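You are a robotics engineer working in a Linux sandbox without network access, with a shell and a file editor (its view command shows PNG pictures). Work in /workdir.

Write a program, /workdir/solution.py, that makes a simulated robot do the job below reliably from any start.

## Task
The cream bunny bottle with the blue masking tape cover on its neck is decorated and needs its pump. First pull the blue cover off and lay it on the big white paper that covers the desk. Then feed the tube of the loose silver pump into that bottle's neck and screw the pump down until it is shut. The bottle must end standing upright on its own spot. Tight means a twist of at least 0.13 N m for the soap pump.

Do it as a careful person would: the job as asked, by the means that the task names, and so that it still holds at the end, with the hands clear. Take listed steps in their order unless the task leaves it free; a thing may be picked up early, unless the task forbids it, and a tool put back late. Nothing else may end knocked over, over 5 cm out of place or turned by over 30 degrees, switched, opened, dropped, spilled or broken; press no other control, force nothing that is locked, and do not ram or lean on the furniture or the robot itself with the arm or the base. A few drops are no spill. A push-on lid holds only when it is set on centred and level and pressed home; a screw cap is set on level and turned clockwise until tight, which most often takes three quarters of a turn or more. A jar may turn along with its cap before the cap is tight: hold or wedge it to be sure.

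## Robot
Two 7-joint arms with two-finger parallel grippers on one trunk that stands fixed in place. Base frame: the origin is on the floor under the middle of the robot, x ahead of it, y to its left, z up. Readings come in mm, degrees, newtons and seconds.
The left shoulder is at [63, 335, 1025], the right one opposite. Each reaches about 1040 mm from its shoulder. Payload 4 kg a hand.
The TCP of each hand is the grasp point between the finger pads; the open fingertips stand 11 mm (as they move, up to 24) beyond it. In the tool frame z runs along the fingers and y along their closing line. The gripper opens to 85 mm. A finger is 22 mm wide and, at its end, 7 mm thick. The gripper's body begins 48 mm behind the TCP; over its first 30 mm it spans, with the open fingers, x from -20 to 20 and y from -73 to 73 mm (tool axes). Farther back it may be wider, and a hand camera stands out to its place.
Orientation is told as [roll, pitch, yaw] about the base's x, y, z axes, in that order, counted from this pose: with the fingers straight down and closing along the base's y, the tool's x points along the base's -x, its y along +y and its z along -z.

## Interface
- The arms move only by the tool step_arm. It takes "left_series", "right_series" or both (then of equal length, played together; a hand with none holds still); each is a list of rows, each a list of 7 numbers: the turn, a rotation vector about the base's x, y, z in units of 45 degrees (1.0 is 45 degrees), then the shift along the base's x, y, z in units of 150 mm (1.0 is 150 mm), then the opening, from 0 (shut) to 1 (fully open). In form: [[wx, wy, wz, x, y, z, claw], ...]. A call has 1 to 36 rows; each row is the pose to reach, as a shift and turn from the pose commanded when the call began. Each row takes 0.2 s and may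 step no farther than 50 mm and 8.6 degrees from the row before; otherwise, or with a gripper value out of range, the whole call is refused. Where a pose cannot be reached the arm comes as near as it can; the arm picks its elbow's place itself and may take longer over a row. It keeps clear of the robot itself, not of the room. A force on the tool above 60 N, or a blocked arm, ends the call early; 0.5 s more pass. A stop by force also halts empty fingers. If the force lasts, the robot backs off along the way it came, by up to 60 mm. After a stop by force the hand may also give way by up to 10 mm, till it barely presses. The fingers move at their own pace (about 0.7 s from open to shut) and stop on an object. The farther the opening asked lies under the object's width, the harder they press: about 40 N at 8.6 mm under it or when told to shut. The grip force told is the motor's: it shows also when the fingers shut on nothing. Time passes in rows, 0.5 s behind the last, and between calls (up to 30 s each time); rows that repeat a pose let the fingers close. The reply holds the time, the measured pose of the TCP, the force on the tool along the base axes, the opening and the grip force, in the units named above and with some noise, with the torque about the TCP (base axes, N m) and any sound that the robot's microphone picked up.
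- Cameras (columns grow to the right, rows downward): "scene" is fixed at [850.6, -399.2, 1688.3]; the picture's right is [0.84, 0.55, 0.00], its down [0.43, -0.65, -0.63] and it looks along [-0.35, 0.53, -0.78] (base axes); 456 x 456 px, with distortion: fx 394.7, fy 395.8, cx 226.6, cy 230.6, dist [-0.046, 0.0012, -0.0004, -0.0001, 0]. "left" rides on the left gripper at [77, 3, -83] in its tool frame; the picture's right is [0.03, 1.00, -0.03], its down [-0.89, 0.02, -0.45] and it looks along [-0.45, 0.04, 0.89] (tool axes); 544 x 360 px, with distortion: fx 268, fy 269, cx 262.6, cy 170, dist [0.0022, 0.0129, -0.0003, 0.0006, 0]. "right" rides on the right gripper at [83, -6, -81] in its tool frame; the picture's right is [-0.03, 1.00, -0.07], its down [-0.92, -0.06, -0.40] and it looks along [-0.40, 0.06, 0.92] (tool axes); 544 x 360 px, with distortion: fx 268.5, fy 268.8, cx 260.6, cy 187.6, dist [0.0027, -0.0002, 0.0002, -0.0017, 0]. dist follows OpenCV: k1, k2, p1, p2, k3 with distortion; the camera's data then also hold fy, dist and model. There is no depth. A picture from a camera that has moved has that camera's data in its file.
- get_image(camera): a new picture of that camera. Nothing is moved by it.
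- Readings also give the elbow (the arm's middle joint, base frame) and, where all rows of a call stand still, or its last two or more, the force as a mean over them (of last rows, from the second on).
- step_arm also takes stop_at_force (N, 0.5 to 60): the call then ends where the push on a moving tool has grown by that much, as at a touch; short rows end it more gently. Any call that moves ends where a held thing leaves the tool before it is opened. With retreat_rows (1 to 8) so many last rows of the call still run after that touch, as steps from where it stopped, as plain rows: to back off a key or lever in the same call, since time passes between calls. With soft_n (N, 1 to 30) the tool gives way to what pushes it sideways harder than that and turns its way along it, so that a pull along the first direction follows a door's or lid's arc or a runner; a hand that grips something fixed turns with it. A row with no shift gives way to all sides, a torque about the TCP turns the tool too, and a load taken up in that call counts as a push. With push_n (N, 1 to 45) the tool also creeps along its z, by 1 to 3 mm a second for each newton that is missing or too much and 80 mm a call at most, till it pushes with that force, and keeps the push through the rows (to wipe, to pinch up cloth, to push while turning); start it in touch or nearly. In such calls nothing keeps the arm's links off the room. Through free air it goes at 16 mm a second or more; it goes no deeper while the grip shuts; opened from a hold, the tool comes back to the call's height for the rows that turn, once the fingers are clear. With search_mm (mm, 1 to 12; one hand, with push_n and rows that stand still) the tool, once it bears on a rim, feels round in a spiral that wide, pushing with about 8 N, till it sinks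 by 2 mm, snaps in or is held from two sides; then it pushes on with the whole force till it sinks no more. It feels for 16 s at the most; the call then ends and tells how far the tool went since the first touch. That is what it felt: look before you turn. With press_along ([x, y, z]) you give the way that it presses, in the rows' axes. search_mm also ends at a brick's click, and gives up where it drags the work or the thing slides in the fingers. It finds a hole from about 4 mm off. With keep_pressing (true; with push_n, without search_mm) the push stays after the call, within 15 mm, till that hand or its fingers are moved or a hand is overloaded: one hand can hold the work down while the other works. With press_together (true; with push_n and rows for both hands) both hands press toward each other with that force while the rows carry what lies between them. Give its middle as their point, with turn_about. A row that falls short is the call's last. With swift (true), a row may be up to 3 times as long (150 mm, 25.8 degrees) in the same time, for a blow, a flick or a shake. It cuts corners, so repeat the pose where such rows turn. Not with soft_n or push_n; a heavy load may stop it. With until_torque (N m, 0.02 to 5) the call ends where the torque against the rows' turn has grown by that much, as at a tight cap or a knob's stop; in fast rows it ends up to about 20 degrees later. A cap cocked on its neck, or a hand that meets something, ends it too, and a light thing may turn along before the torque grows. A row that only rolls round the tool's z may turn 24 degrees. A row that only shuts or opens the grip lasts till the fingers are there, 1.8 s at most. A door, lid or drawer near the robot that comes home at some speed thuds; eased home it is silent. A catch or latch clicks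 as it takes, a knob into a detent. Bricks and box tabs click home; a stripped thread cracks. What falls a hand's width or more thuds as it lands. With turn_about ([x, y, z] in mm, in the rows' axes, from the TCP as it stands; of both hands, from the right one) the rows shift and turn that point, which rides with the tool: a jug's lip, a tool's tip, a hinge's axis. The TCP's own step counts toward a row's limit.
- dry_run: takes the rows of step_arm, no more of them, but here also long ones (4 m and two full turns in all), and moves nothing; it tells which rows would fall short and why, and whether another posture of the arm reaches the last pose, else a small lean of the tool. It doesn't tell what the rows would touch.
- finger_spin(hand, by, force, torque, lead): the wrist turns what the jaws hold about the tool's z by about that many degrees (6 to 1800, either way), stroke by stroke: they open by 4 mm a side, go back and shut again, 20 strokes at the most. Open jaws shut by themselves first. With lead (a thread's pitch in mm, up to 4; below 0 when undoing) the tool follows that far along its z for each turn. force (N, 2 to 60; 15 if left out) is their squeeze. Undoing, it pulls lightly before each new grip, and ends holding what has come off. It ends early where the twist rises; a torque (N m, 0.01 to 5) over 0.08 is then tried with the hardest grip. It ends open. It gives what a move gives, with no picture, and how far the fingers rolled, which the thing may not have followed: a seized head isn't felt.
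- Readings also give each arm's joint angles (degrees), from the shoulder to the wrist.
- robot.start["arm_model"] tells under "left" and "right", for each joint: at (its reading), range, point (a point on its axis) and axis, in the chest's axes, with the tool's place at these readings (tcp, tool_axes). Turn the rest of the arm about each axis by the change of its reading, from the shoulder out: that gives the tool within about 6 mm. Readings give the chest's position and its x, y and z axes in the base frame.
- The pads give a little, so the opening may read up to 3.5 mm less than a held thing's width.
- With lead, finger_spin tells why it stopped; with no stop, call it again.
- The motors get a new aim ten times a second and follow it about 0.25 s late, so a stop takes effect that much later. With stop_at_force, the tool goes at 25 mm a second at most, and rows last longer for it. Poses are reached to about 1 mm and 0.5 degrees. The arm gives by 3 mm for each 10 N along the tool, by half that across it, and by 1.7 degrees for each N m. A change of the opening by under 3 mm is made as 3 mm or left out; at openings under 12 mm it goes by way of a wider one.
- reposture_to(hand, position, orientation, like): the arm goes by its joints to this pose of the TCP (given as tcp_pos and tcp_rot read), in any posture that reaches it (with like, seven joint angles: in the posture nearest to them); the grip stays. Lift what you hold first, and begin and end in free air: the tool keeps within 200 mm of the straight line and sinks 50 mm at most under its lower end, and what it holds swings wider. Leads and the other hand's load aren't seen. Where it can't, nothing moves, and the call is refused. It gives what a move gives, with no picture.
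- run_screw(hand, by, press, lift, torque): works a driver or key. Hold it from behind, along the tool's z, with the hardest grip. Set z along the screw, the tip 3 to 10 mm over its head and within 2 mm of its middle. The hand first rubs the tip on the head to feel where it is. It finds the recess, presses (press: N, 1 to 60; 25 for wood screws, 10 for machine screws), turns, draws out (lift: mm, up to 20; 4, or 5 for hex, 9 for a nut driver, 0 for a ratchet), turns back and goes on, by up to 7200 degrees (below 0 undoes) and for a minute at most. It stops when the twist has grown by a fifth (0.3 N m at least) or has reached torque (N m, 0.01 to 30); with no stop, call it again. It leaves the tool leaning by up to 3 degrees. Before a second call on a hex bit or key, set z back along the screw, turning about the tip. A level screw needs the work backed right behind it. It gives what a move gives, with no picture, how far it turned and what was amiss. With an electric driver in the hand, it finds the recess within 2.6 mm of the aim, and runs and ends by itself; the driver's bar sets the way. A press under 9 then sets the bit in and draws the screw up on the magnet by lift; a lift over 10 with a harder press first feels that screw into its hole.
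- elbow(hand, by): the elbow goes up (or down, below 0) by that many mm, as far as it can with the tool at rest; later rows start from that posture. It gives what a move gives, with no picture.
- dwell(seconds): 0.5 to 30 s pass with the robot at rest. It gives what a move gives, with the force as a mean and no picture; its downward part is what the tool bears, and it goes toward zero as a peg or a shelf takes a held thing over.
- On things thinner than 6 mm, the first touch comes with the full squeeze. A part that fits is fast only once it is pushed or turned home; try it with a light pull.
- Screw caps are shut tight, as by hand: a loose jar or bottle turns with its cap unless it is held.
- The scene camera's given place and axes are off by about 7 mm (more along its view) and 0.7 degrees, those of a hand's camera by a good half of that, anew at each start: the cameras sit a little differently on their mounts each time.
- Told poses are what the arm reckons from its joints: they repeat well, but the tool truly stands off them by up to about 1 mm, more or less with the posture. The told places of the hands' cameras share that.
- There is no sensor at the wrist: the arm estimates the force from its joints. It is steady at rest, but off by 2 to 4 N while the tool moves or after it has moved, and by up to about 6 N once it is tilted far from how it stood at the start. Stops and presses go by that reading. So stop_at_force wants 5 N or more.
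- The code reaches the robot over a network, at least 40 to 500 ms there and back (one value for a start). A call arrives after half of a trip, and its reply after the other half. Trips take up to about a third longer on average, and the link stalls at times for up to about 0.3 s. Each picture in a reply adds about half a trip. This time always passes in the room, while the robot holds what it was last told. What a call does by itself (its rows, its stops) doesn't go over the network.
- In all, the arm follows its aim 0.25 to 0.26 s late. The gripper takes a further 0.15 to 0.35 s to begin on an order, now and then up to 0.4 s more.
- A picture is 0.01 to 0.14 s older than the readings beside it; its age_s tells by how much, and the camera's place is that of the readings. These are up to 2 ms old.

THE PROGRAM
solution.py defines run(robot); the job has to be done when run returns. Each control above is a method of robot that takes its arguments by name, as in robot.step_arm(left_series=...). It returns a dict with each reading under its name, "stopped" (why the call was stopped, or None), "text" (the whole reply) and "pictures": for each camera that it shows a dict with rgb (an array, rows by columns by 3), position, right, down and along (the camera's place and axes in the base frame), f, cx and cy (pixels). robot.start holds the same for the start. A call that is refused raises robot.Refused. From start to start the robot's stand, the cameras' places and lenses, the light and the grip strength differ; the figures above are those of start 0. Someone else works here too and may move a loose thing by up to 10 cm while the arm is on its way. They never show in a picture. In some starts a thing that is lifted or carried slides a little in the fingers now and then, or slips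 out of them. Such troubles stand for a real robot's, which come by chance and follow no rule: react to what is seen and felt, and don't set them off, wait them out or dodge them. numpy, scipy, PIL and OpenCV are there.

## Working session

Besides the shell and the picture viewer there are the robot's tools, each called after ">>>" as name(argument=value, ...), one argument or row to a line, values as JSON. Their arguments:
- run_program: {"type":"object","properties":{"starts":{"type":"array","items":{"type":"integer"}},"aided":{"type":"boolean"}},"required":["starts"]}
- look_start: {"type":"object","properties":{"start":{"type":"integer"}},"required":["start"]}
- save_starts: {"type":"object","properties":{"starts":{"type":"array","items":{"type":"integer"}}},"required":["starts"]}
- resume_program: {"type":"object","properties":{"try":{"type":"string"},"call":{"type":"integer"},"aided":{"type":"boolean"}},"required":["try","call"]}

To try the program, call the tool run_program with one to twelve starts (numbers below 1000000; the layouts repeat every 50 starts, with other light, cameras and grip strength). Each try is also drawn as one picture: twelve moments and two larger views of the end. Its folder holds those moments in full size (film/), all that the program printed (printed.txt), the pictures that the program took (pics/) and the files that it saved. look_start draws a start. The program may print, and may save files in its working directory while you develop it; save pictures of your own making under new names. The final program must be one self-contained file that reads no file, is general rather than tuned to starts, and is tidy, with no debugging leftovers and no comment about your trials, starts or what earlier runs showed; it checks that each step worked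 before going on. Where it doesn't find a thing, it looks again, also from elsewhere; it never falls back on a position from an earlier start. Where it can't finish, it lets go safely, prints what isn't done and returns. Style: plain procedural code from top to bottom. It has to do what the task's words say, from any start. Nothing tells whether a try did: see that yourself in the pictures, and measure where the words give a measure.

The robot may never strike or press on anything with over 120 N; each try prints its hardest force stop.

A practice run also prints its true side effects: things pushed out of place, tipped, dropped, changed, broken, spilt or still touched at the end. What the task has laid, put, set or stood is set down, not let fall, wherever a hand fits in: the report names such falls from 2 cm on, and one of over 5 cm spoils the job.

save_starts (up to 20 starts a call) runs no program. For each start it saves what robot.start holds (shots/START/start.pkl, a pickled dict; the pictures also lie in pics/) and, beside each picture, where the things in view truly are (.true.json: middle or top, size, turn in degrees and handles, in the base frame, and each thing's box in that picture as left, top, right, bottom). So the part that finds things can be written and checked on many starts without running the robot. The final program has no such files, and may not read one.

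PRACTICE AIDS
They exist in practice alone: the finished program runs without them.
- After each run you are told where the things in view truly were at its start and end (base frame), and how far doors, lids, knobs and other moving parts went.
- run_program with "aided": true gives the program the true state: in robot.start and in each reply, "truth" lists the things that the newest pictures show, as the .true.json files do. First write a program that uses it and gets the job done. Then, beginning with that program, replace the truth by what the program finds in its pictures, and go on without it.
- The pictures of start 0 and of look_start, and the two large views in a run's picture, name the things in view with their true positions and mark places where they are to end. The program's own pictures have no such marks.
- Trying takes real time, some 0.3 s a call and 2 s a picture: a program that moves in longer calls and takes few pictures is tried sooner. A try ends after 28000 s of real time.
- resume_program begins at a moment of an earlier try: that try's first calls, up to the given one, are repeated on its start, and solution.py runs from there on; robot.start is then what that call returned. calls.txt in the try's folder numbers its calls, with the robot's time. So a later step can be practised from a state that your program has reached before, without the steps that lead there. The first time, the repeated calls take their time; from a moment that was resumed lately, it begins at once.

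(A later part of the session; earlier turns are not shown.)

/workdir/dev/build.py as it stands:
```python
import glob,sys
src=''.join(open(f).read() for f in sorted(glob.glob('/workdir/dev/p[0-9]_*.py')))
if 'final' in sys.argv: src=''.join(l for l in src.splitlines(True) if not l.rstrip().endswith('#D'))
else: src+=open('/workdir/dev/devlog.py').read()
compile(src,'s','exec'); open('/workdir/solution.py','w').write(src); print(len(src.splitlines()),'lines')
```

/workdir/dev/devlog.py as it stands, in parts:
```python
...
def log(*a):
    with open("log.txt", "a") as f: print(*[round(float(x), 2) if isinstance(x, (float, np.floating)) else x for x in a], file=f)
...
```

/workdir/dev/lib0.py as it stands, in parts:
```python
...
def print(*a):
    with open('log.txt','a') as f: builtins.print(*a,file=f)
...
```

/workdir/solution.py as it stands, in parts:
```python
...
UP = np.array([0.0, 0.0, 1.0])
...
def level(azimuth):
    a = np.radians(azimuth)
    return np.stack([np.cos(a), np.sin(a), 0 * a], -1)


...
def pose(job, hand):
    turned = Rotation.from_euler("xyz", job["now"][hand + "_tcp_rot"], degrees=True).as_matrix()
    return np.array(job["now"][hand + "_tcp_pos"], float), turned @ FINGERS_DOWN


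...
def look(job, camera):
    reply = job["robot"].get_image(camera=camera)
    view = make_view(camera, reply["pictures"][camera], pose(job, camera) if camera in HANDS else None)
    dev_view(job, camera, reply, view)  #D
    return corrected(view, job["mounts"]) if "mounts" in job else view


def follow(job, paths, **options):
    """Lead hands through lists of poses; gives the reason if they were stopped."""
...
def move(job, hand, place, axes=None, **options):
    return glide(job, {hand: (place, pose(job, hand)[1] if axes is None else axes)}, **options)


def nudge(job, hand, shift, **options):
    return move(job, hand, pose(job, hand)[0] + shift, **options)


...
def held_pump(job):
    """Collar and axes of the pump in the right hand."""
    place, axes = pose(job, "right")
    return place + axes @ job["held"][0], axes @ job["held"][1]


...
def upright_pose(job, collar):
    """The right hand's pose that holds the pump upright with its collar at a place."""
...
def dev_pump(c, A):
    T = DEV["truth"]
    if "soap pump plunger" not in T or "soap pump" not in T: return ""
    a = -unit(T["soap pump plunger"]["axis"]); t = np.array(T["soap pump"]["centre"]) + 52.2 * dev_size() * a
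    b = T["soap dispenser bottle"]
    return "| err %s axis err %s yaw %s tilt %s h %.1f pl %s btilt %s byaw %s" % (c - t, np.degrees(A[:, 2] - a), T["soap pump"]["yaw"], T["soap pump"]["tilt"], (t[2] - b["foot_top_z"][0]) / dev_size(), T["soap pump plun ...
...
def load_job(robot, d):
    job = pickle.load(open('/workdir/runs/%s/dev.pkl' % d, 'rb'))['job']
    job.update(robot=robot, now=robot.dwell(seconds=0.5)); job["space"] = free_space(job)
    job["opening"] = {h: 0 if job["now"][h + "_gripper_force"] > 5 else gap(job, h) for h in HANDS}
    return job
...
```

View /workdir/runs/044_start92/film.png

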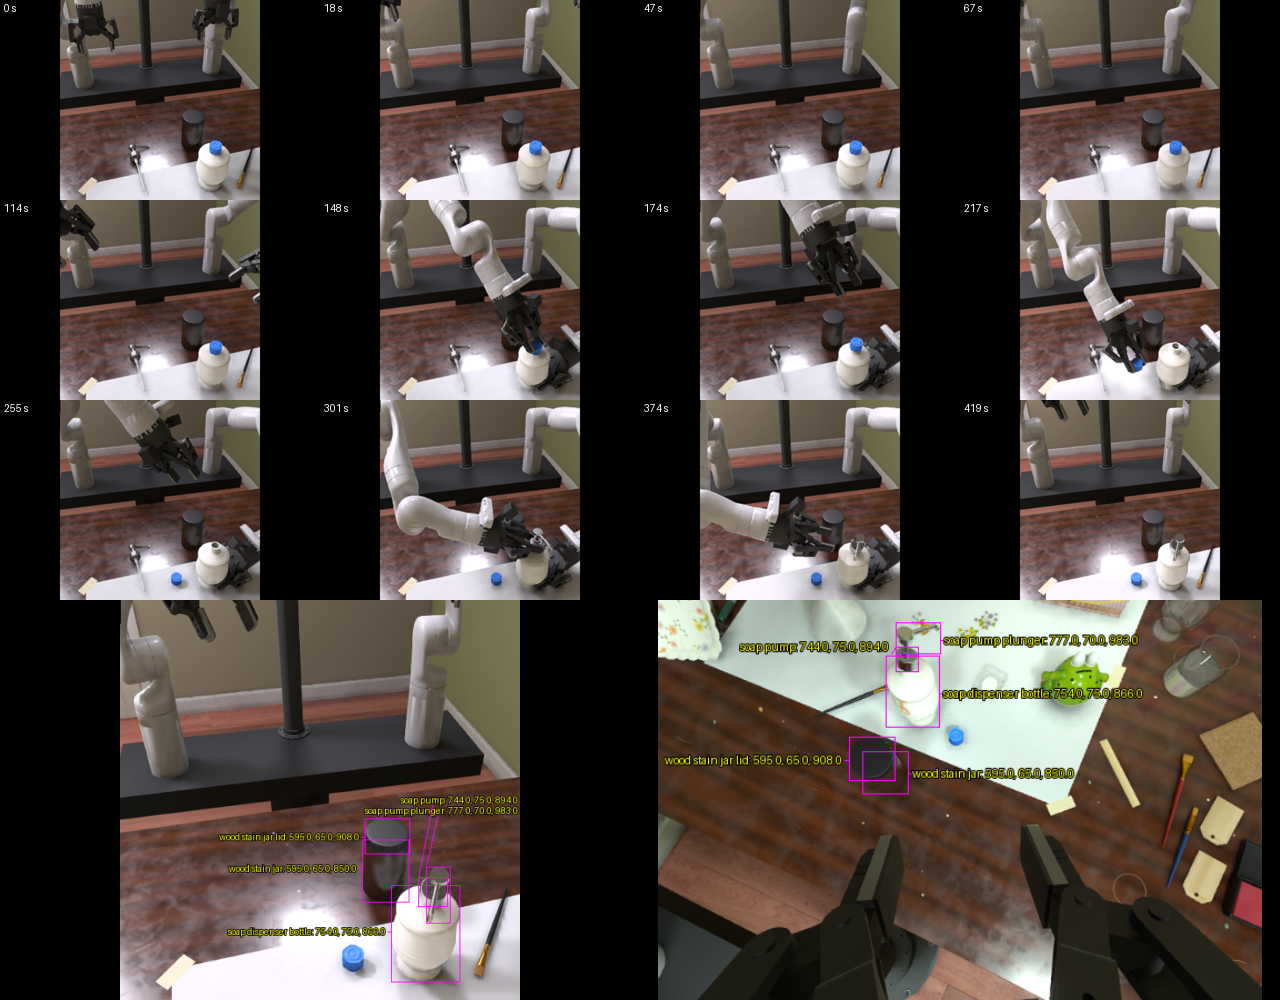

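```bash
cd /workdir && cat > dev/k16.py <<'E'
import glob,re
import numpy as np
num=lambda s:np.array([float(x) for x in re.findall(r'-?\d+\.?\d*',s)])
for f in sorted(glob.glob('runs/02[5-9]*/log.txt')+glob.glob('runs/0[3-9]*/log.txt')):
    L=open(f).read().split('\n')
    me=[l for l in L if l.startswith('mouth')]
    k=[i for i,l in enumerate(L) if l.startswith('depth')]
    if not me or not k or 'err' not in me[-1]: continue
    m=num(me[-1].split('err')[1])[:3]
    hl=[l for l in L[:k[0]] if l.startswith('held')]
    if 'err' not in hl[-1]: continue
    hb=num(hl[-2].split('err')[1])[:3]; ha=num(hl[-1].split('err')[1])[:3]; aa=num(hl[-1].split('err')[2])[:2]; ab=num(hl[-2].split('err')[2])[:2]
    went=[l.split('touch:')[1].strip() for l in L[k[0]:k[0]+16] if 'first touch' in l]
    print(f[5:17],'m',m[:2],'hb',hb[:2],ab,'ha',ha[:2],aa,'off %.1f %.1f'%(np.linalg.norm((m-hb)[:2]),np.linalg.norm((m-ha)[:2])),'d',num(L[k[0]])[2],num(L[k[1]])[2],went)
E
python3 dev/k16.py | sed 's/  */ /g; s/\(\.[0-9]\)[0-9]/\1/g'
```

```text
025_start76/ m [ 0.8 -0.5] hb [ 0.8 -1.3] [0.6 1.5] ha [ 0.7 -1.6] [0.7 2.1 ] off 0.8 1.1 d 6.8 -1.9 ['[-0.7, -1.9, -9.5]']
025_start77/ m [-0.6 -1.9] hb [-0.4 -2.8 ] [0.9 1.5] ha [-0.2 -2.7] [0.9 1.5] off 0.9 0.9 d 8.0 -0.8 ['[1.3, 0.4, -10.0]']
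025_start78/ m [-0.3 1.6] hb [-0.3 0.2] [0.0 0.2] ha [-0.5 0.2] [0.2 1.0] off 1.4 1.4 d 8.0 -1.0 ['[-0.7, -1.5, -10.1]']
025_start79/ m [0.9 0.7] hb [ 0.4 -0.7] [ 0.6 -0.0] ha [ 0.1 -0.7] [1.0 0.7] off 1.6 1.7 d 8.7 -0.1 ['[-0.8, -1.8, -9.8]']
025_start80/ m [1.5 0.9] hb [ 1.8 -0.9 ] [0.6 1.2] ha [ 1.6 -0.9] [0.7 1.3] off 1.8 1.8 d 6.5 -2.8 ['[-0.7, -0.3, -10.0]']
025_start81/ m [ 0.7 -0.3] hb [-0.0 -1.5] [0.3 0.6 ] ha [ 0.1 -1.5] [0.4 0.7] off 1.4 1.3 d 8.4 -0.7 ['[-1.0, -2.1, -9.7]']
025_start82/ m [ 1.2 -0.7] hb [156.4 199.5] [5.76e+01 3.00e-02] ha [155.5 199.4] [59.6 2.1 ] off 253.4 252.7 d 7.9 -0.8 ['[-1.0, 0.5, -10.0]']
025_start83/ m [0.8 0.3] hb [0.5 0.5 ] [ 0.1 -0.1 ] ha [0.1 0.3 ] [0.8 0.4] off 0.3 0.7 d 7.2 -1.7 ['[1.6, -3.1, -8.5]']
025_start84/ m [1.0 0.7 ] hb [ 1.6 -0.4] [-0.0 -0.0] ha [ 1.3 -0.0] [0.2 0.9] off 1.3 0.8 d 6.7 -2.0 ['[0.1, -0.6, -8.4]']
025_start85/ m [1.0 0.3] hb [ 0.3 -1.0] [0.7 1.0] ha [ 0.3 -1.2] [0.6 0.9] off 1.5 1.7 d 7.8 -1.1 ['[0.2, -1.0, -0.2]']
025_start86/ m [ 1.2 -0.2] hb [ 1.4 -0.1] [0.4 0.6] ha [ 1.3 -0.4] [0.5 0.7] off 0.2 0.2 d 6.8 -1.9 ['[-1.3, -1.5, -8.6]']
025_start87/ m [ 0.0 -0.3] hb [-0.3 -0.7] [0.4 0.9] ha [-0.1 -0.8 ] [0.4 1.1] off 0.6 0.5 d 7.6 -1.3 ['[-0.4, -2.5, -9.7]']
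028_start14/ m [ 0.3 -0.3] hb [0.7 0.6 ] [0.0 1.1] ha [0.5 0.4] [0.1 1.8 ] off 1.1 0.9 d -3.0 -3.0 []
028_start64/ m [0.2 0.6] hb [-0.0 -0.0] [0.4 1.1] ha [ 0.1 -0.3] [0.5 1.6] off 0.8 1.0 d 7.4 -1.8 ['[-1.2, -1.2, -8.8]']
028_start67/ m [1.3 0.2] hb [ 0.6 -1.1] [0.7 0.9 ] ha [ 0.9 -0.6] [0.7 0.9] off 1.5 1.0 d 8.0 -1.1 ['[-0.9, -0.9, -9.8]']
028_start69/ m [ 1.0 -0.3] hb [ 1.1 -1.7] [0.4 0.0] ha [ 0.6 -1.7] [0.6 0.4] off 1.5 1.4 d 8.2 -0.5 ['[0.5, -2.5, -9.5]']
028_start71/ m [0.4 0.4] hb [0.0 0.7 ] [0.2 0.6] ha [0.1 0.6] [0.4 1.0] off 0.5 0.3 d 6.5 -2.5 ['[-0.3, -0.4, -0.4]']
028_start72/ m [0.7 1.0] hb [-0.4 -0.6] [1.7 1.0] ha [-0.7 -0.8] [1.6 1.0] off 2.0 2.4 d 10.1 0.9 ['[-2.4, -1.5, -9.0]']
028_start82/ m [1.0 0.2] hb [154.3 202.6] [57.0 -0.0] ha [154.4 202.4] [ 5.78e+01 -1.00e-02] off 253.8 253.8 d 8.6 -0.4 ['[-1.3, -1.9, -9.9]']
028_start86/ m [ 0.8 -0.8 ] hb [ 1.4 -1.3] [0.4 0.9] ha [ 1.0 -1.4] [0.4 0.9] off 0.8 0.7 d 8.1 -0.9 ['[-0.7, -1.5, -8.9]']
028_start88/ m [ 0.6 -0.6] hb [ 0.7 -1.4] [0.5 0.5] ha [ 0.4 -1.7] [0.5 0.6] off 0.8 1.1 d 7.5 -1.3 ['[-0.2, -1.6, -9.8]']
028_start92/ m [1.0 0.0] hb [ 0.3 -0.6] [0.4 0.4] ha [ 0.3 -0.8] [0.5 1.0] off 1.0 1.2 d 7.3 -1.5 ['[-1.4, 2.5, -9.3]']
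028_start94/ m [ 0.0 -0.8] hb [-0.4 -2.2] [1.0 1.7] ha [-0.4 -2.0] [0.8 1.2] off 1.5 1.2 d 7.5 -1.8 ['[-1.1, -0.5, -8.7]']
028_start99/ m [-0.1 0.5] hb [-0.3 -1.1] [0.5 0.3] ha [-0.3 -0.6] [0.6 0.6] off 1.7 1.3 d 8.6 -0.0 ['[-1.1, 0.5, -8.3]']
029_start14/ m [0.2 0.4] hb [-0.3 -0.4] [ 0.2 -0.1] ha [-0.3 -0.3 ] [0.4 0.7] off 1.1 0.9 d 6.5 -2.2 ['[-0.7, -2.5, -8.4]']
029_start53/ m [-0.2 -0.6] hb [-1.5 -0.6] [0.1 0.1] ha [-1.4 -1.2 ] [0.4 0.8] off 1.2 1.3 d 5.7 -2.9 ['[0.3, -3.5, -8.6]']
029_start56/ m [0.7 0.0] hb [-0.7 -1.1] [-0.1 -0.4] ha [-0.9 -1.4] [0.6 0.1] off 1.9 2.2 d 7.3 -1.6 ['[-0.9, 2.0, -8.8]']
029_start57/ m [ 1.1 -0.1] hb [-0.5 -0.9] [0.3 1.0] ha [-0.7 -0.8] [0.4 1.3 ] off 1.9 2.0 d 6.0 -2.6 ['[-2.1, 1.1, -8.6]']
029_start59/ m [ 0.2 -0.1] hb [ 0.4 -0.4] [0.7 2.0] ha [ 0.1 -0.1 ] [0.6 1.7] off 0.3 0.2 d 5.1 -4.2 ['[-0.7, -0.7, -8.9]']
029_start69/ m [0.5 0.0] hb [ 0.1 -1.5] [0.7 0.2] ha [-0.0 -1.4 ] [0.9 0.6] off 1.6 1.5 d 7.9 -0.8 ['[-1.1, -1.1, -9.8]']
029_start72/ m [-0.7 -1.3] hb [-0.9 -1.7] [1.9 1.4] ha [-2.4 -2.4] [1.7 1.2] off 0.4 2.0 d 6.3 -2.8 ['[-2.2, -0.5, -9.2]']
029_start82/ m [ 1.3 -0.4] hb [154.8 200.8] [57.2 0.3] ha [155. 200.4] [57.1 0.2] off 253.2 252.9 d 7.6 -1.3 ['[-1.5, 0.6, -10.0]']
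029_start88/ m [ 0.2 -0.4] hb [-0.6 -0.4 ] [0.2 1.3] ha [-0.9 -0.4] [0.2 1.3 ] off 0.9 1.2 d 7.2 -1.6 ['[0.2, -2.1, -9.6]']
029_start92/ m [0.3 0.5] hb [ 0.1 -0.2] [-0.3 -0.3] ha [ 0.6 -1.3] [-0.1 1.2] off 0.8 2.0 d 5.4 -2.9 ['[-0.9, 1.7, -9.4]']
029_start94/ m [-0.3 -0.3] hb [-0.0 0.2] [ 0.0 -0.3] ha [ 0.0 -0.4] [0.6 1.0] off 0.7 0.4 d -2.8 -2.8 []
029_start99/ m [-0.8 -1.8] hb [-0.1 -2.6] [-0.2 0.4] ha [-0.4 -1.6] [0.1 1.3] off 1.0 0.4 d 6.1 -3.1 ['[-1.3, 0.0, -8.7]']
032_start103 m [ 0.6 -0.9] hb [ 1.0 -1.2] [0.7 1.6] ha [ 0.7 -1.2] [0.6 1.3] off 0.5 0.3 d 6.8 -2.4 ['[-0.7, 0.7, -9.2]']
032_start105 m [0.3 0.0] hb [-0.2 1.1] [-0.5 -0.0] ha [0.1 0.7] [-0.2 1.4 ] off 1.2 0.7 d 7.2 -2.2 ['[-0.3, 2.3, -9.4]']
032_start107 m [ 1.7 -0.9 ] hb [ 1.4 -0.2] [0.8 0.7] ha [ 0.9 -0.0] [1.0 1.1] off 0.7 1.2 d 6.4 -2.9 ['[-1.4, 0.7, -9.3]']
032_start109 m [0.9 0.5] hb [1.1 0.4] [0.7 1.0] ha [0.7 0.2] [0.9 1.3] off 0.2 0.3 d 5.7 -3.5 ['[-0.3, -1.4, -8.8]']
032_start112 m [ 0.0 -1.6 ] hb [-0.9 -1.7] [ 0.1 -0.3] ha [-1.2 -2.2] [0.5 0.9] off 1.0 1.5 d 8.3 -1.2 ['[-2.4, 2.2, -8.7]']
032_start113 m [-0.0 -1.9] hb [ 0.7 -1.5] [0.7 0.4] ha [ 0.3 -1.4] [0.8 0.6] off 0.9 0.6 d 6.9 -2.5 ['[-0.3, -1.2, -9.6]']
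032_start114 m [0.9 0.5 ] hb [ 1.0 -0.4] [0.5 0.4] ha [ 0.5 -0.5] [0.9 1.6] off 0.9 1.1 d 5.9 -3.2 ['[-1.4, -0.8, -8.5]']
032_start78/ m [-0.2 0.7] hb [-0.7 1.4] [ 0.1 -0.2] ha [-0.6 0.8] [0.4 1.0] off 0.9 0.4 d 8.1 -0.5 ['[-0.2, -2.8, -9.7]']
032_start82/ m [ 1.8 -2.0] hb [155.6 196.4] [57.2 -0.1] ha [155.6 196.4] [57.2 -0.2 ] off 251.1 251.1 d 8.6 -0.8 ['[-0.3, -2.8, -9.7]']
032_start92/ m [1. 0.6] hb [ 1.0 -1.1] [0.0 0.4] ha [ 0.8 -0.9] [0.0 0.8] off 1.9 1.7 d 6.4 -2.8 ['[-0.9, 0.9, -9.4]']
032_start94/ m [-0.0 -2.2] hb [ 0.6 -1.7] [0.5 0.5] ha [ 0.3 -2.0] [0.8 1.1] off 0.9 0.5 d 7.1 -1.9 ['[-1.0, 1.7, -8.5]']
032_start98/ m [ 0.8 -0.0] hb [ 1.0 -0.8] [0.7 0.5] ha [ 1.1 -0.9] [1.1 1.4] off 0.9 0.9 d 6.4 -2.1 ['[1.4, -2.9, -8.2]']
033_start102 m [-0.7 0.7] hb [1.0 3.4] [-0.6 -1.5] ha [0.5 1.4] [0.4 0.9] off 3.2 1.5 d -4.2 -4.2 []
033_start103 m [0.3 0.2] hb [-0.1 -1.6] [0.6 1.8] ha [-0.2 -1.6 ] [0.6 1.8] off 2.0 2.0 d 5.2 -3.5 ['[-1.2, 2.1, -9.0]']
033_start107 m [0.5 0.2] hb [ 1.5 -0.5] [0.7 0.8] ha [ 1.1 -0.3] [0.8 0.9] off 1.3 0.9 d 5.8 -3.5 ['[-1.2, -1.6, -9.1]']
033_start109 m [0.9 0.3] hb [1.4 0.9] [0.2 0.1] ha [1.1 0.3] [0.7 1.2] off 0.7 0.2 d -2.7 -2.7 []
033_start111 m [-0.4 0.0] hb [-0.0 -0.8 ] [0.4 0.9] ha [ 0.0 -1.0] [0.4 1.0] off 0.9 1.2 d 7.0 -2.2 ['[-0.3, -1.3, -9.0]']
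033_start112 m [-0.0 -0.9] hb [-0.4 -1.0] [0.3 0.2] ha [-0.2 -1.7] [0.7 1.4] off 0.4 0.8 d 7.5 -1.4 ['[-0.8, -1.7, -8.8]']
033_start113 m [1.7 0.7] hb [-0.5 -1.4] [0.6 1.1] ha [-0.5 -1.4] [0.8 1.4] off 3.2 3.2 d 6.6 -2.8 ['[-2.1, -2.2, -10.1]']
033_start114 m [ 0.4 -0.1] hb [ 0.5 -0.6] [0.4 0.3] ha [ 0.3 -0.4 ] [0.7 1.2] off 0.5 0.2 d 5.8 -2.6 ['[-1.0, -1.4, -8.5]']
033_start82/ m [ 0.9 -0.1] hb [155.1 201.8] [57.4 -0.4] ha [155.0 202.1] [57.4 -0.5] off 254.1 254.3 d 8.1 -1.1 ['[-1.3, -2.1, -10.0]']
033_start92/ m [ 1.1 -0.4 ] hb [ 0.2 -0.4] [-0.4 0.3] ha [-0.2 -1.2] [-0.3 0.8] off 0.9 1.6 d 6.4 -2.4 ['[-1.3, -2.4, -9.5]']
033_start98/ m [ 0.2 -0.4] hb [-0.4 -0.1] [ 0.3 -0.1] ha [-0.5 -0.4] [1.0 1.4] off 0.8 0.8 d 5.6 -3.6 ['[-0.4, 1.5, -8.7]']
033_start99/ m [-0.5 -0.4] hb [ 0.2 -2.0] [0.1 0.3] ha [-0.0 -1.7] [0.3 0.8] off 1.9 1.4 d 5.1 -3.7 ['[-0.8, -3.3, -8.4]']
035_start115 m [0.9 1.4] hb [0.5 0.3] [0.4 1.2] ha [0.6 0.2] [0.4 1.1] off 1.2 1.2 d 7.9 -1.2 ['[0.7, -2.8, -10.0]']
035_start118 m [-0.0 1.1] hb [-0.1 0.0] [1.1 0.3] ha [-0.0 -0.2] [1.0 0.2] off 1.1 1.4 d 4.5 -4.5 ['[-1.1, 0.9, -9.7]']
035_start66/ m [0.2 0.7 ] hb [-0.0 0.8] [0.7 0.2] ha [-0.0 0.5] [0.9 0.7] off 0.3 0.3 d 8.0 -0.6 ['[0.2, -3.0, -8.3]']
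035_start83/ m [0.6 0.2] hb [ 0.1 -0.3] [0.3 0.3] ha [-0.3 -0.6] [0.5 0.5] off 0.8 1.4 d 5.9 -2.9 ['[-1.2, -0.6, -8.5]']
035_start87/ m [0.1 0.0] hb [-1.0 -1.0] [0.3 0.8] ha [-0.9 -1.3] [0.5 1.3] off 1.6 1.8 d 6.5 -2.6 ['[-0.3, -2.8, -9.8]']
035_start90/ m [-0.0 1.5] hb [-0.2 1.2] [0.2 0.5] ha [-0.1 1.4] [0.3 0.7 ] off 0.4 0.2 d 5.6 -3.4 ['[-0.9, -0.3, -9.4]']
040_start142 m [1.3 0.4] hb [1.2 0.1] [0.2 0.4] ha [1.4 0.0] [0.3 1.1] off 0.3 0.5 d 5.7 -3.0 ['[1.2, -1.7, -9.3]']
040_start144 m [1.0 1.3] hb [1.0 0.9] [0.2 0.0] ha [0.6 1.3] [0.7 1.0] off 0.3 0.4 d 4.7 -3.9 ['[-0.7, -0.4, -8.1]']
040_start146 m [-0.4 -0.9] hb [-0.2 -1.7] [0.7 0.7] ha [-0.2 -1.1] [0.7 0.7] off 0.9 0.2 d 5.9 -2.8 ['[0.3, -1.2, -9.7]']
040_start154 m [1.6 1.2] hb [ 1.0 -0.7] [0.8 1.2] ha [ 1.5 -0.4] [0.9 1.3] off 2.1 1.7 d 5.5 -3.2 ['[-1.2, -1.0, -8.8]']
044_start113 m [ 0.5 -0.1] hb [-0.0 -1.0] [0.6 0.9] ha [ 0.0 -0.5 ] [0.7 1.1] off 1.1 0.6 d 6.2 -2.9 ['[-1.1, -0.8, -10.0]']
044_start118 m [-0.1 0.2] hb [0.0 0.0] [0.5 0.7] ha [ 0.0 -0.3 ] [0.6 1. ] off 0.2 0.6 d 4.4 -4.6 ['[-0.5, -0.9, -9.6]']
044_start138 m [0.3 1.7] hb [0.3 0.3] [0.4 0.3] ha [0.4 0.3] [0.7 1.0] off 1.4 1.4 d 6.9 -2.0 ['[-0.6, -0.7, -9.6]']
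044_start140 m [ 0.3 -0.6] hb [-0.2 -0.5] [0.6 0.1] ha [-0.3 -0.7] [0.8 0.3] off 0.6 0.7 d 6.8 -2.6 ['[-0.7, 0.4, -9.5]']
044_start144 m [0.1 0.3] hb [0.2 0.1] [0.0 0.1] ha [ 0.0 -0.0] [0.4 1.0] off 0.3 0.4 d -4.9 -4.9 []
044_start145 m [-0.1 -0.0] hb [ 1.0 -0.6] [-1.2 -4.0] ha [ 0.6 -2.1] [0.8 0.3] off 1.4 2.3 d 6.9 -2.2 ['[-0.3, -0.4, -9.8]']
044_start146 m [ 0.3 -0.5] hb [-0.5 -1.4] [0.2 0.3] ha [-0.9 -1.7] [0.7 1.4] off 1.3 1.7 d 5.3 -3.6 ['[1.6, -3.1, -9.7]']
044_start162 m [ 0.6 -0.3 ] hb [-0.3 -0.2] [0.0 0.8 ] ha [-0.0 -0.0] [0.1 0.9] off 1.0 0.8 d -4.1 -4.2 []
044_start82/ m [0.7 0.0] hb [155.5 202.2] [57.3 0.3] ha [155.6 202.2] [57.0 0.0] off 254.7 254.7 d 7.5 -0.9 ['[1.2, 0.8, -9.4]']
044_start90/ m [0.0 1.9 ] hb [-0.1 1.5 ] [0.0 0.5] ha [-0.1 1.1] [0.1 0.7] off 0.4 0.8 d 4.8 -4.0 ['[0.6, -1.9, -9.4]']
044_start92/ m [1.9 0.0] hb [1.1 0.2] [0.6 0.2] ha [ 0.5 -1.4] [0.9 2.9] off 0.8 2.0 d 5.4 5.3 ['[0.8, 0.3, 0.1]', '[-0.3, 0.0, -0.2]']
044_start99/ m [-0.7 -0.7] hb [ 0.1 -1.9 ] [0.0 0.7] ha [ 0.2 -1.7] [0.2 1.1] off 1.5 1.4 d 5.6 -3.1 ['[-0.2, -3.6, -8.4]']
```

```bash
cd /workdir && grep -E " (29[0-9]|3[0-5][0-9])\.[0-9] s" runs/044_start92/calls.txt; python3 dev/build.py && cat >> solution.py <<'E'

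def run(robot):
    warnings.simplefilter("ignore")
    job = load_job(robot, "044_start92")
    job["held"] = np.array([-6.05, 1.09, 8.19]), job["held"][1]
    for w in (7, 10):
        follow(job, {"right": [pose(job, "right")] * 3}, push_n=8, search_mm=w, press_along=[0, 0, -1])
        look(job, "right")
        print(w, job["now"]["t"], held_pump(job)[0] - job["mouth"], job["now"]["stopped"], dev_pump(*held_pump(job)))
        if held_pump(job)[0][2] < job["mouth"][2] + 2: break
E
```

```text
171 293.5 s step_arm
172 293.6 s get_image
173 295.7 s step_arm
174 300.6 s step_arm
175 317.8 s step_arm
176 317.9 s get_image
177 334.7 s step_arm
178 334.8 s get_image
179 338.7 s step_arm
180 341.7 s step_arm
181 345.1 s step_arm
182 347.1 s step_arm
183 348.9 s step_arm
184 351.9 s step_arm
185 352.0 s get_image
186 354.5 s step_arm
187 356.1 s step_arm
188 357.5 s step_arm
189 359.8 s step_arm
1480 lines
```

>>> resume_program(
  try="044_start92",
  call=176,
  aided=true,
)

```text
start 92: the program ran to its end; ended at 340 s after 5 calls; force stops 0; side effects: dispenser is still touched; pump is still touched; picture: runs/045_start92/film.png
truly, at the start (base frame, mm): soap dispenser bottle middle [755.0, 76.0, 866.0], turned -89.0 degrees; wood stain jar lid middle [595.0, 65.0, 908.0], turned 173.0 degrees; wood stain jar middle [595.0, 65.0, 850.0], turned 173.0 degrees; soap pump plunger middle [588.0, -129.0, 803.0], slid to -0.0 (shut 0.0, open 12.0); soap pump middle [684.0, -128.0, 803.0], turned -89.0 degrees; masking tape cover middle [755.0, 76.0, 937.0], turned -89.0 degrees; flat paintbrush middle [718.0, 213.0, 792.0], turned -39.0 degrees
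truly, at the end (base frame, mm): soap dispenser bottle middle [754.0, 79.0, 867.0], turned -89.0 degrees; soap pump middle [755.0, 84.0, 887.0], turned 104.0 degrees; soap pump plunger middle [763.0, 81.0, 982.0], slid to -0.0 (shut 0.0, open 12.0); masking tape cover middle [734.0, -22.0, 799.0], turned -102.0 degrees; flat paintbrush middle [718.0, 213.0, 792.0], turned -39.0 degrees; wood stain jar middle [595.0, 65.0, 850.0], turned 173.0 degrees; wood stain jar lid middle [595.0, 65.0, 908.0], turned 173.0 degrees; glue dish middle [877.0, -34.0, 798.0], turned -3.0 degrees; bunny cut-out middle [951.0, 174.0, 788.0], its own corners [[923.0, 155.0, 788.0], [945.0, 144.0, 788.0], [977.0, 191.0, 788.0], [943.0, 199.0, 788.0]], 100% lying open; yellow flower cut-out middle [967.0, 65.0, 788.0], its own corners [[946.0, 45.0, 788.0], [988.0, 43.0, 788.0], [992.0, 70.0, 788.0], [946.0, 87.0, 788.0]], 100% lying open; funnel middle [876.0, 340.0, 854.0], turned 10.0 degrees; lilac flower cut-out middle [1026.0, 40.0, 788.0], its own corners [[1001.0, 28.0, 788.0], [1038.0, 16.0, 788.0], [1049.0, 51.0, 788.0], [1012.0, 69.0, 788.0]], 100% lying open; pink flower cut-out middle [1003.0, 271.0, 788.0], its own corners [[975.0, 255.0, 788.0], [1010.0, 247.0, 788.0], [1019.0, 299.0, 788.0], [1004.0, 302.0, 788.0]], 100% lying open; acrylic block middle [1071.0, 184.0, 797.0], turned 16.0 degrees; glue bottle middle [1108.0, 238.0, 835.0], turned -24.0 degrees; glue bottle cap middle [1108.0, 238.0, 881.0], turned -24.0 degrees
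truly, parts that move: soap pump plunger slides from 0 (shut) to 12 (open) mm: -0 at the start, -0 to -0 on the way, -0 at the end
7 336.3 [0.11 6.92 7.22] None | err [ 0.59 -2.24 -0.15] axis err [0.77 2.55 0.07] yaw 104.0 tilt 3 h 153.4 pl -0.0 btilt 2 byaw -88.0
10 340.0 [ 0.39  3.85 -2.4 ] stopped in row 3 (right hand): it sank and bears again, or is held from two sides; the commanded pose is now the measured one | err [ 0.87 -1.76 -0.74] axis err [0.66 2.33 0.1 ] yaw 104.0 tilt 4 h 145.1 pl -0.0 btilt 2 byaw -89.0
```

```bash
cd /workdir && python3 dev/build.py && cat >> solution.py <<'E'

def run(robot):
    warnings.simplefilter("ignore")
    job = load_job(robot, "044_start92")
    job["held"] = np.array([-6.05, 1.09, 8.19]), job["held"][1]
    true = job["mouth"] + [-1.4, -1.8, 0]
    def depth(): return round(held_pump(job)[0][2] - job["mouth"][2], 1)
    for name in ("s4", "s8", "light"):
        out = []
        for a, r in ((0, 0), (0, 3), (90, 3), (180, 3), (270, 3), (45, 5), (225, 5)):
            nudge(job, "right", 16 * UP, pace=2, stop_at_force=12)
            aim = true + r * level(a)
            move(job, "right", *upright_pose(job, aim + 12 * UP), pace=4)
            d0 = depth()
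            move(job, "right", *upright_pose(job, aim - 8 * UP), pace=1.5, stop_at_force=7)
            d1 = depth(); t = job["now"]["t"]; f = job["now"]["right_force"][2]
            if name == "light":
                nudge(job, "right", 5 * UP, pace=2)
                place, axes = pose(job, "right")
                dz = d1 - depth() - 1.0
                k = np.sqrt(np.arange(0, 100) / 100)
                follow(job, {"right": [(place + dz * UP + 6 * s * level(360 * 7 * s), axes) for s in k]})
                move(job, "right", pose(job, "right")[0] * UP + place * [1, 1, 0], pace=2)
                nudge(job, "right", -14 * UP, pace=1.5, stop_at_force=9)
            else:
                follow(job, {"right": [pose(job, "right")] * 3}, push_n=8, search_mm=int(name[1:]), press_along=[0, 0, -1])
            out.append((a, r, float(d0), float(d1), f, float(depth()), round(job["now"]["t"] - t)))
        look(job, "right")
        print(name, out, dev_pump(*held_pump(job)))
E
```

```text
1480 lines
```

>>> resume_program(
  try="044_start92",
  call=176,
  aided=true,
)

```text
start 92: the program ran to its end; ended at 847 s after 123 calls; force stops 0; side effects: dispenser is still touched; pump is still touched; brush is still touched; picture: runs/046_start92/film.png
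truly, at the start (base frame, mm): soap dispenser bottle middle [755.0, 76.0, 866.0], turned -89.0 degrees; wood stain jar lid middle [595.0, 65.0, 908.0], turned 173.0 degrees; wood stain jar middle [595.0, 65.0, 850.0], turned 173.0 degrees; soap pump plunger middle [588.0, -129.0, 803.0], slid to -0.0 (shut 0.0, open 12.0); soap pump middle [684.0, -128.0, 803.0], turned -89.0 degrees; masking tape cover middle [755.0, 76.0, 937.0], turned -89.0 degrees; flat paintbrush middle [718.0, 213.0, 792.0], turned -39.0 degrees
truly, at the end (base frame, mm): soap dispenser bottle middle [754.0, 73.0, 867.0], turned -89.0 degrees; soap pump middle [750.0, 71.0, 895.0], turned 106.0 degrees; soap pump plunger middle [759.0, 72.0, 990.0], slid to -0.0 (shut 0.0, open 12.0); masking tape cover middle [734.0, -22.0, 799.0], turned -102.0 degrees; flat paintbrush middle [714.0, 214.0, 792.0], turned -42.0 degrees; wood stain jar lid middle [595.0, 65.0, 908.0], turned 173.0 degrees; wood stain jar middle [595.0, 65.0, 850.0], turned 173.0 degrees; bunny cut-out middle [951.0, 174.0, 788.0], its own corners [[923.0, 155.0, 788.0], [945.0, 144.0, 788.0], [977.0, 191.0, 788.0], [943.0, 199.0, 788.0]], 100% lying open; yellow flower cut-out middle [967.0, 65.0, 788.0], its own corners [[946.0, 45.0, 788.0], [988.0, 43.0, 788.0], [992.0, 70.0, 788.0], [946.0, 87.0, 788.0]], 100% lying open; funnel middle [876.0, 340.0, 854.0], turned 10.0 degrees; lilac flower cut-out middle [1026.0, 40.0, 788.0], its own corners [[1001.0, 28.0, 788.0], [1038.0, 16.0, 788.0], [1049.0, 51.0, 788.0], [1012.0, 69.0, 788.0]], 100% lying open; pink flower cut-out middle [1003.0, 271.0, 788.0], its own corners [[975.0, 255.0, 788.0], [1010.0, 247.0, 788.0], [1019.0, 299.0, 788.0], [1004.0, 302.0, 788.0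]], 100% lying open; acrylic block middle [1071.0, 184.0, 797.0], turned 16.0 degrees; glue bottle middle [1108.0, 238.0, 835.0], turned -24.0 degrees; glue bottle cap middle [1108.0, 238.0, 881.0], turned -24.0 degrees; sealer jar middle [1095.0, 326.0, 843.0], turned -49.0 degrees
truly, parts that move: soap pump plunger slides from 0 (shut) to 12 (open) mm: -0 at the start, -0 to -0 on the way, -0 at the end
s4 [(0, 0, 11.9, 5.2, 3.1, 5.3, 17), (0, 3, 11.4, 5.3, 4.5, 4.1, 17), (90, 3, 11.7, 5.6, 2.9, 5.7, 17), (180, 3, 12.0, 5.1, 2.5, 4.6, 17), (270, 3, 12.4, 4.5, 3.8, 4.5, 17), (45, 5, 11.4, 5.6, 2.4, 5.5, 17), (225, 5, 11.3, 4.9, 4.3, 4.4, 17)] | err [ 0.34 -1.32 -0.97] axis err [1.26 2.87 0.08] yaw 104.0 tilt 3 h 150.7 pl -0.0 btilt 0 byaw -89.0
s8 [(0, 0, 12.2, 4.1, 3.3, -4.7, 13), (0, 3, 11.5, 4.6, 4.9, -4.9, 12), (90, 3, 11.4, 4.4, 5.4, -4.5, 15), (180, 3, 12.4, 4.8, 5.0, -5.0, 12), (270, 3, 12.0, 3.9, 3.6, -5.2, 13), (45, 5, 12.6, 3.9, 3.4, -4.6, 13), (225, 5, 12.0, 7.1, 4.8, 4.5, 17)] | err [ 1.66 -0.02 -1.91] axis err [0.42 0.7  0.01] yaw 104.0 tilt 1 h 151.6 pl -0.0 btilt 1 byaw -89.0
light [(0, 0, 13.1, 4.6, 2.5, 4.5, 27), (0, 3, 10.8, 4.1, 4.1, -4.9, 27), (90, 3, 12.7, 4.5, 2.8, -5.2, 27), (180, 3, 14.4, 7.3, 3.9, 4.0, 27), (270, 3, 11.7, 3.9, 4.3, 4.0, 26), (45, 5, 12.7, 4.3, 4.9, -4.9, 26), (225, 5, 13.6, 7.2, 4.1, 4.6, 26)] | err [ 1.15  0.56 -1.78] axis err [0.14 1.22 0.02] yaw 106.0 tilt 1 h 152.6 pl -0.0 btilt 1 byaw -89.0
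```

```bash
cd /workdir; for f in $(grep -l -E "fault (pumpin|pumpover)" runs/*/log.txt); do echo == $f; grep -E "^(TROUBLE|standing|depth|STROKE)" $f | head -12 | sed 's/  */ /g' | cut -c1-200; done; sed -n 1,127p dev/p4_shape.py
```

```text
== runs/022_start70/log.txt
TROUBLE fault pumpin
TROUBLE injected drop at [ -3.75 -10.8 242.19]
TROUBLE the pump's collar slipped out of the fingers
standing [ 0.08 -2.49 -8.68] 0.18 0.3 -103.14 | err [112.43 173.86 118.77] axis err [56.81 5.77 57.29] yaw -84.0 tilt 90 h 15.1 pl -0.0 btilt 0 byaw -93.0
depth [0.81 0.11 7.62]
depth [ 0.99 1.2 -1.14] | err [ 0.81 -0.17 0.47] axis err [ 0.31 -0.01 -0. ] yaw 76.0 tilt 0 h 142.8 pl -0.0 btilt 0 byaw -93.0
standing [ 1.63 1.99 -1.94] 0.64 0.9 1.41 | err [1.45 0.62 0.67] axis err [ 0.05 0.31 -0. ] yaw 22.0 tilt 0 h 141.8 pl -0.0 btilt 0 byaw -93.0
STROKE 0 55.62 54.22
standing [ 1.59 1.72 -3.07] 0.63 0.83 8.99 | err [1.42 0.35 0.54] axis err [ 0. 0.18 -0. ] yaw -94.0 tilt 0 h 140.8 pl -0.0 btilt 0 byaw -93.0
standing [ 1.74 2.36 -3.97] 0.57 0.72 2.27 | err [1.57 0.99 0.64] axis err [ 0.28 0.2 -0. ] yaw -148.0 tilt 0 h 139.8 pl -0.0 btilt 0 byaw -93.0
STROKE 0 224.87 222.6
standing [ 1.68 2.13 -4.63] 0.6 0.7 -1.26 | err [ 1.5 1.76 -0.02] axis err [ 0.35 0.1 -0. ] yaw 158.0 tilt 0 h 139.8 pl -0.0 btilt 0 byaw -93.0
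== runs/022_start71/log.txt
TROUBLE fault pumpover
TROUBLE injected drop at [ -2.61 -13.14 290.86]
TROUBLE the pump's collar slipped out of the fingers
standing [-2.77 -0.18 -8.81] 0.18 0.21 76.52 | err [-140.2 69.04 115.82] axis err [ 50.38 -24.53 65.28] yaw -152.0 tilt 98 h 16.5 pl -0.0 btilt 1 byaw -96.0
TROUBLE the pump is nowhere to be seen
TROUBLE the pump is nowhere to be seen
TROUBLE the pump is nowhere to be seen
TROUBLE the pump is nowhere to be seen
== runs/025_start87/log.txt
TROUBLE fault pumpover
TROUBLE injected drop at [ -2.37 -8.22 319. ]
TROUBLE the pump's collar slipped out of the fingers
standing [-0.13 -3.11 -9.46] 0.14 0.28 149.57 | err [108.94 153.95 129.59] axis err [-4.38 56.95 57.29] yaw 4.0 tilt 90 h 16.6 pl -0.0 btilt 1 byaw -93.0
depth [-0.42 0.82 7.69]
depth [-0.38 -1.1 -1.36] | err [ 0.61 -0.94 1.05] axis err [0.27 0.92 0. ] yaw 72.0 tilt 0 h 142.7 pl -0.0 btilt 0 byaw -93.0
standing [ 0.15 -1.18 -2.25] 0.66 0.91 2.32 | err [ 1.17 -0.93 0.28] axis err [-0.11 0.59 0. ] yaw 18.0 tilt 0 h 142.7 pl -0.0 btilt 0 byaw -93.0
STROKE 0 56.11 53.79
standing [ 0.09 -0.83 -3.55] 0.63 0.82 7.23 | err [ 1.11 -0.58 0.98] axis err [0.18 0.56 0. ] yaw -92.0 tilt 0 h 139.9 pl -0.0 btilt 0 byaw -93.0
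standing [-0.24 -1.37 -3.59] 0.61 0.84 0.63 | err [ 0.78 -1.13 0.95] axis err [0.13 0.72 0. ] yaw -146.0 tilt 0 h 139.9 pl -0.0 btilt 0 byaw -93.0
STROKE 0 217.95 217.32
standing [ 0.1 -1.32 -4.36] 0.6 0.5 1.87 | err [ 0.11 -1.08 1.18] axis err [0.16 0.73 0. ] yaw 160.0 tilt 0 h 139.9 pl -0.0 btilt 0 byaw -93.0
# ---------------------------------------------------------------- fitting shapes to edges

# Rods (from, to, radius). The pump counts from the middle of its collar, with its
# spout along x and its head up z; the bottle counts from the middle of its mouth.
COLLAR = [((0, 0, -7.5), (0, 0, 7.5), 15.4)]
HEAD = [((0, 0, 7.5), (0, 0, 14), 6.3), ((0, 0, 14), (0, 0, 30), 3.5),
        ((0, 0, 30), (0, 0, 37), 10), ((0, 0, 37), (0, 0, 42), 10.8)]
SPOUT = [((10, 0, 37), (48, 0, 37), 2.8)]
TUBE = [((0, 0, -22), (0, 0, -7.5), 4.8), ((0, 0, -121), (0, 0, -22), 2.25)]
PUMP = COLLAR + HEAD + SPOUT + TUBE
NECK = [((0, 0, -16), (0, 0, 0), 12.5), ((0, 0, -0.1), (0, 0, 0), 9.5)]


def edge_field(view):
    """Edge strength (0 to 1) times the cosine and sine of twice the edge's normal angle."""
    if "edges" not in view:
        image = tones(view, 0.7) * np.float32([1, 0.6, 0.4])
        gx, gy = cv2.Sobel(image, -1, 1, 0), cv2.Sobel(image, -1, 0, 1)
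        field = np.dstack([(gx * gx - gy * gy).sum(2), (2 * gx * gy).sum(2)])
        view["edges"] = np.nan_to_num(field / ((gx * gx + gy * gy).sum(2, keepdims=True) + 0.06))
    return view["edges"]


def outline(rods, eye):
    """Points and tangents of the sides and rims of rods that an eye can see."""
    points, tangents = [], []
    for start, end, radius in rods:
        axis, length = unit(end - start), np.linalg.norm(end - start)
        side = np.cross(axis, eye - start)
        front, sine = unit(np.cross(side, axis)), min(1.0, radius / np.linalg.norm(side))
        for sign in (-1, 1):
            line = np.linspace(start, end, int(length / 1.5) + 2)[1:-1]
            points.append(line + radius * (sine * front + sign * np.sqrt(1 - sine ** 2) * unit(side)))
            tangents.append(np.tile(axis, (len(line), 1)))
        if radius > 6:
            spokes = level(np.linspace(0, 360, int(4 * radius), endpoint=False)) @ [front, unit(side), axis]
            points += [start + radius * spokes, end + radius * spokes]
            tangents += [np.cross(axis, spokes)] * 2
    points, tangents = np.vstack(points), np.vstack(tangents)
    sight = points[:, None] + unit(eye - points)[:, None] * np.geomspace(1, 130, 30)[:, None]
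    clear = np.ones(len(points), bool)
    for start, end, radius in rods:
        along = (sight - start) @ unit(end - start)
        within = ((sight - start) ** 2).sum(2) - along ** 2 < (radius - 0.15) ** 2
        clear &= ~(within & (along > 0) & (along < np.linalg.norm(end - start))).any(1)
    return points[clear], tangents[clear]


def edge_support(views, rods, size, place, axes, changes=np.zeros((1, 6)), blur=0.3):
    """How well the pictures show the outline, for each small change (shift, turn) of its pose."""
    rods = [(np.multiply(a, size), np.multiply(b, size), radius * size) for a, b, radius in rods]
    total, count = np.zeros(len(changes)), 0
    for view in views:
        points, tangents = (each @ axes.T for each in outline(rods, (view["eye"] - place) @ axes))
        pixels = project(view, place + points)
        shown = ndimage.map_coordinates(view["visible"], pixels.T[::-1], order=0) > 0
        if shown.any():
            du, dv = unit(project(view, place + points + tangents) - pixels)[shown].T
            moved = place + changes[:, None, :3] + points[shown] @ turn(-changes[:, 3:])
            softness = max(0.6, blur * view["lens"][0, 0] / np.linalg.norm(place - view["eye"]))
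            found = cv2.remap(cv2.GaussianBlur(edge_field(view), (0, 0), softness),
                              project(view, moved).astype(np.float32), None, cv2.INTER_LINEAR)
            total += found[..., 0] @ (dv * dv - du * du) - found[..., 1] @ (2 * du * dv)
        count += max(shown.sum(), 0.5 * len(shown), 1)
    return total / count


def fit_shape(views, rods, size, place, axes, shifts=(), turns=()):
    """The pose, within about the given shifts and turns, that the pictures support best."""
    freedoms = np.array([[*s, 0, 0, 0] for s in shifts] + [[0, 0, 0, *t] for t in turns], float)
    random = np.random.default_rng(0)
    state, spread = np.zeros(len(freedoms)), np.eye(len(freedoms))
    for blur in np.geomspace(2.0, 0.3, 10):
        steps = random.multivariate_normal(0 * state, spread, 500)
        merit = edge_support(views, rods, size, place, axes, steps @ freedoms, blur)
        best = steps[np.argsort(merit - 0.003 * ((state + steps) ** 2).sum(1))[-30:]]
        step, spread = best[-10:].mean(0), 0.2 * spread + np.atleast_2d(np.cov(best.T))
        state, place, axes = state + step, place + (step @ freedoms)[:3], turn((step @ freedoms)[3:]) @ axes
    return place, axes, edge_support(views, rods, size, place, axes)[0]


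def lying_axes(azimuth, side, slope=0.02):
    """Axes of the pump lying with its tube toward azimuth and its spout to the left (1) or right (-1)."""
    z = unit(slope * UP - level(azimuth))
    y = unit(np.cross(z, level(azimuth + 90 * side) - 0.2 * UP))
    return np.column_stack([np.cross(y, z), y, z])


def fit_lying_pump(views, size, place, axes, slack):
    """The lying pump's pose, and how sure it is that all its parts are there."""
    place, axes, _ = fit_shape(views, PUMP, size, place, axes, slack * np.eye(3)[:2], [slack * UP])
    parts = [edge_support(views, part, size, place, axes)[0] for part in (COLLAR, HEAD, SPOUT, TUBE)]
    return place, axes, float(np.prod(np.maximum(parts, 0.02)) ** 0.25)


def find_lying_pump(views, size, centre, span):
    """Search the desk within span of centre for the pump's outline, in every direction."""
    cell, count = 2.0, int(span)
    corner = centre + [-span, -span, 15.3 * size]
    field, seen = 0, 0
    for view in views:
        flat = from_above(view, tones(view), corner, cell, (count, count)) * np.float32([1, 0.6, 0.4])
        gx, gy = cv2.Sobel(flat, -1, 0, 1), cv2.Sobel(flat, -1, 1, 0)
        edges = ((gx + 1j * gy) ** 2).sum(2) * (1 / ((gx * gx + gy * gy).sum(2) + 0.15))
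        field, seen = field + np.nan_to_num(edges), seen + np.isfinite(edges)
    padded = (count + 80, count + 80)
    spectrum = np.fft.fft2(field / np.maximum(seen, 0.4 * len(views)), padded)
    best, poses = np.zeros((count, count)), np.zeros((count, count, 2))
    for azimuth, side in itertools.product(range(0, 360, 5), (-1, 1)):
        axes, match = lying_axes(azimuth, side), 1
        for part in (COLLAR + HEAD, SPOUT, TUBE):
            rods = [(np.multiply(a, size), np.multiply(b, size), radius * size) for a, b, radius in part]
            points, tangents = (each @ axes.T for each in outline(rods, 500 * UP @ axes))
            stencil = np.zeros(padded, complex)
            np.add.at(stencil, tuple(np.rint(-points.T[:2] / cell).astype(int)), -(tangents @ [1, -1j, 0]) ** 2)
            response = np.fft.ifft2(spectrum * np.fft.fft2(stencil)).real[:count, :count]
            match = match * np.maximum(response / len(points), 0.02)
        poses[match > best] = azimuth, side
        best = np.maximum(best, match)
    peaks = np.argwhere(best == ndimage.maximum_filter(best, 9))
    peaks = peaks[np.argsort(-best[tuple(peaks.T)])[:4]]
    # The pump rests on its collar and either on the end of its tube or on its head.
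    fits = [fit_lying_pump(views, size, corner + [i * cell, j * cell, 0], lying_axes(*poses[i, j], slope), 2.5)
            for (i, j), slope in itertools.product(peaks, (0.02, -0.14))]
    return max(fits, key=lambda fit: fit[2])
```

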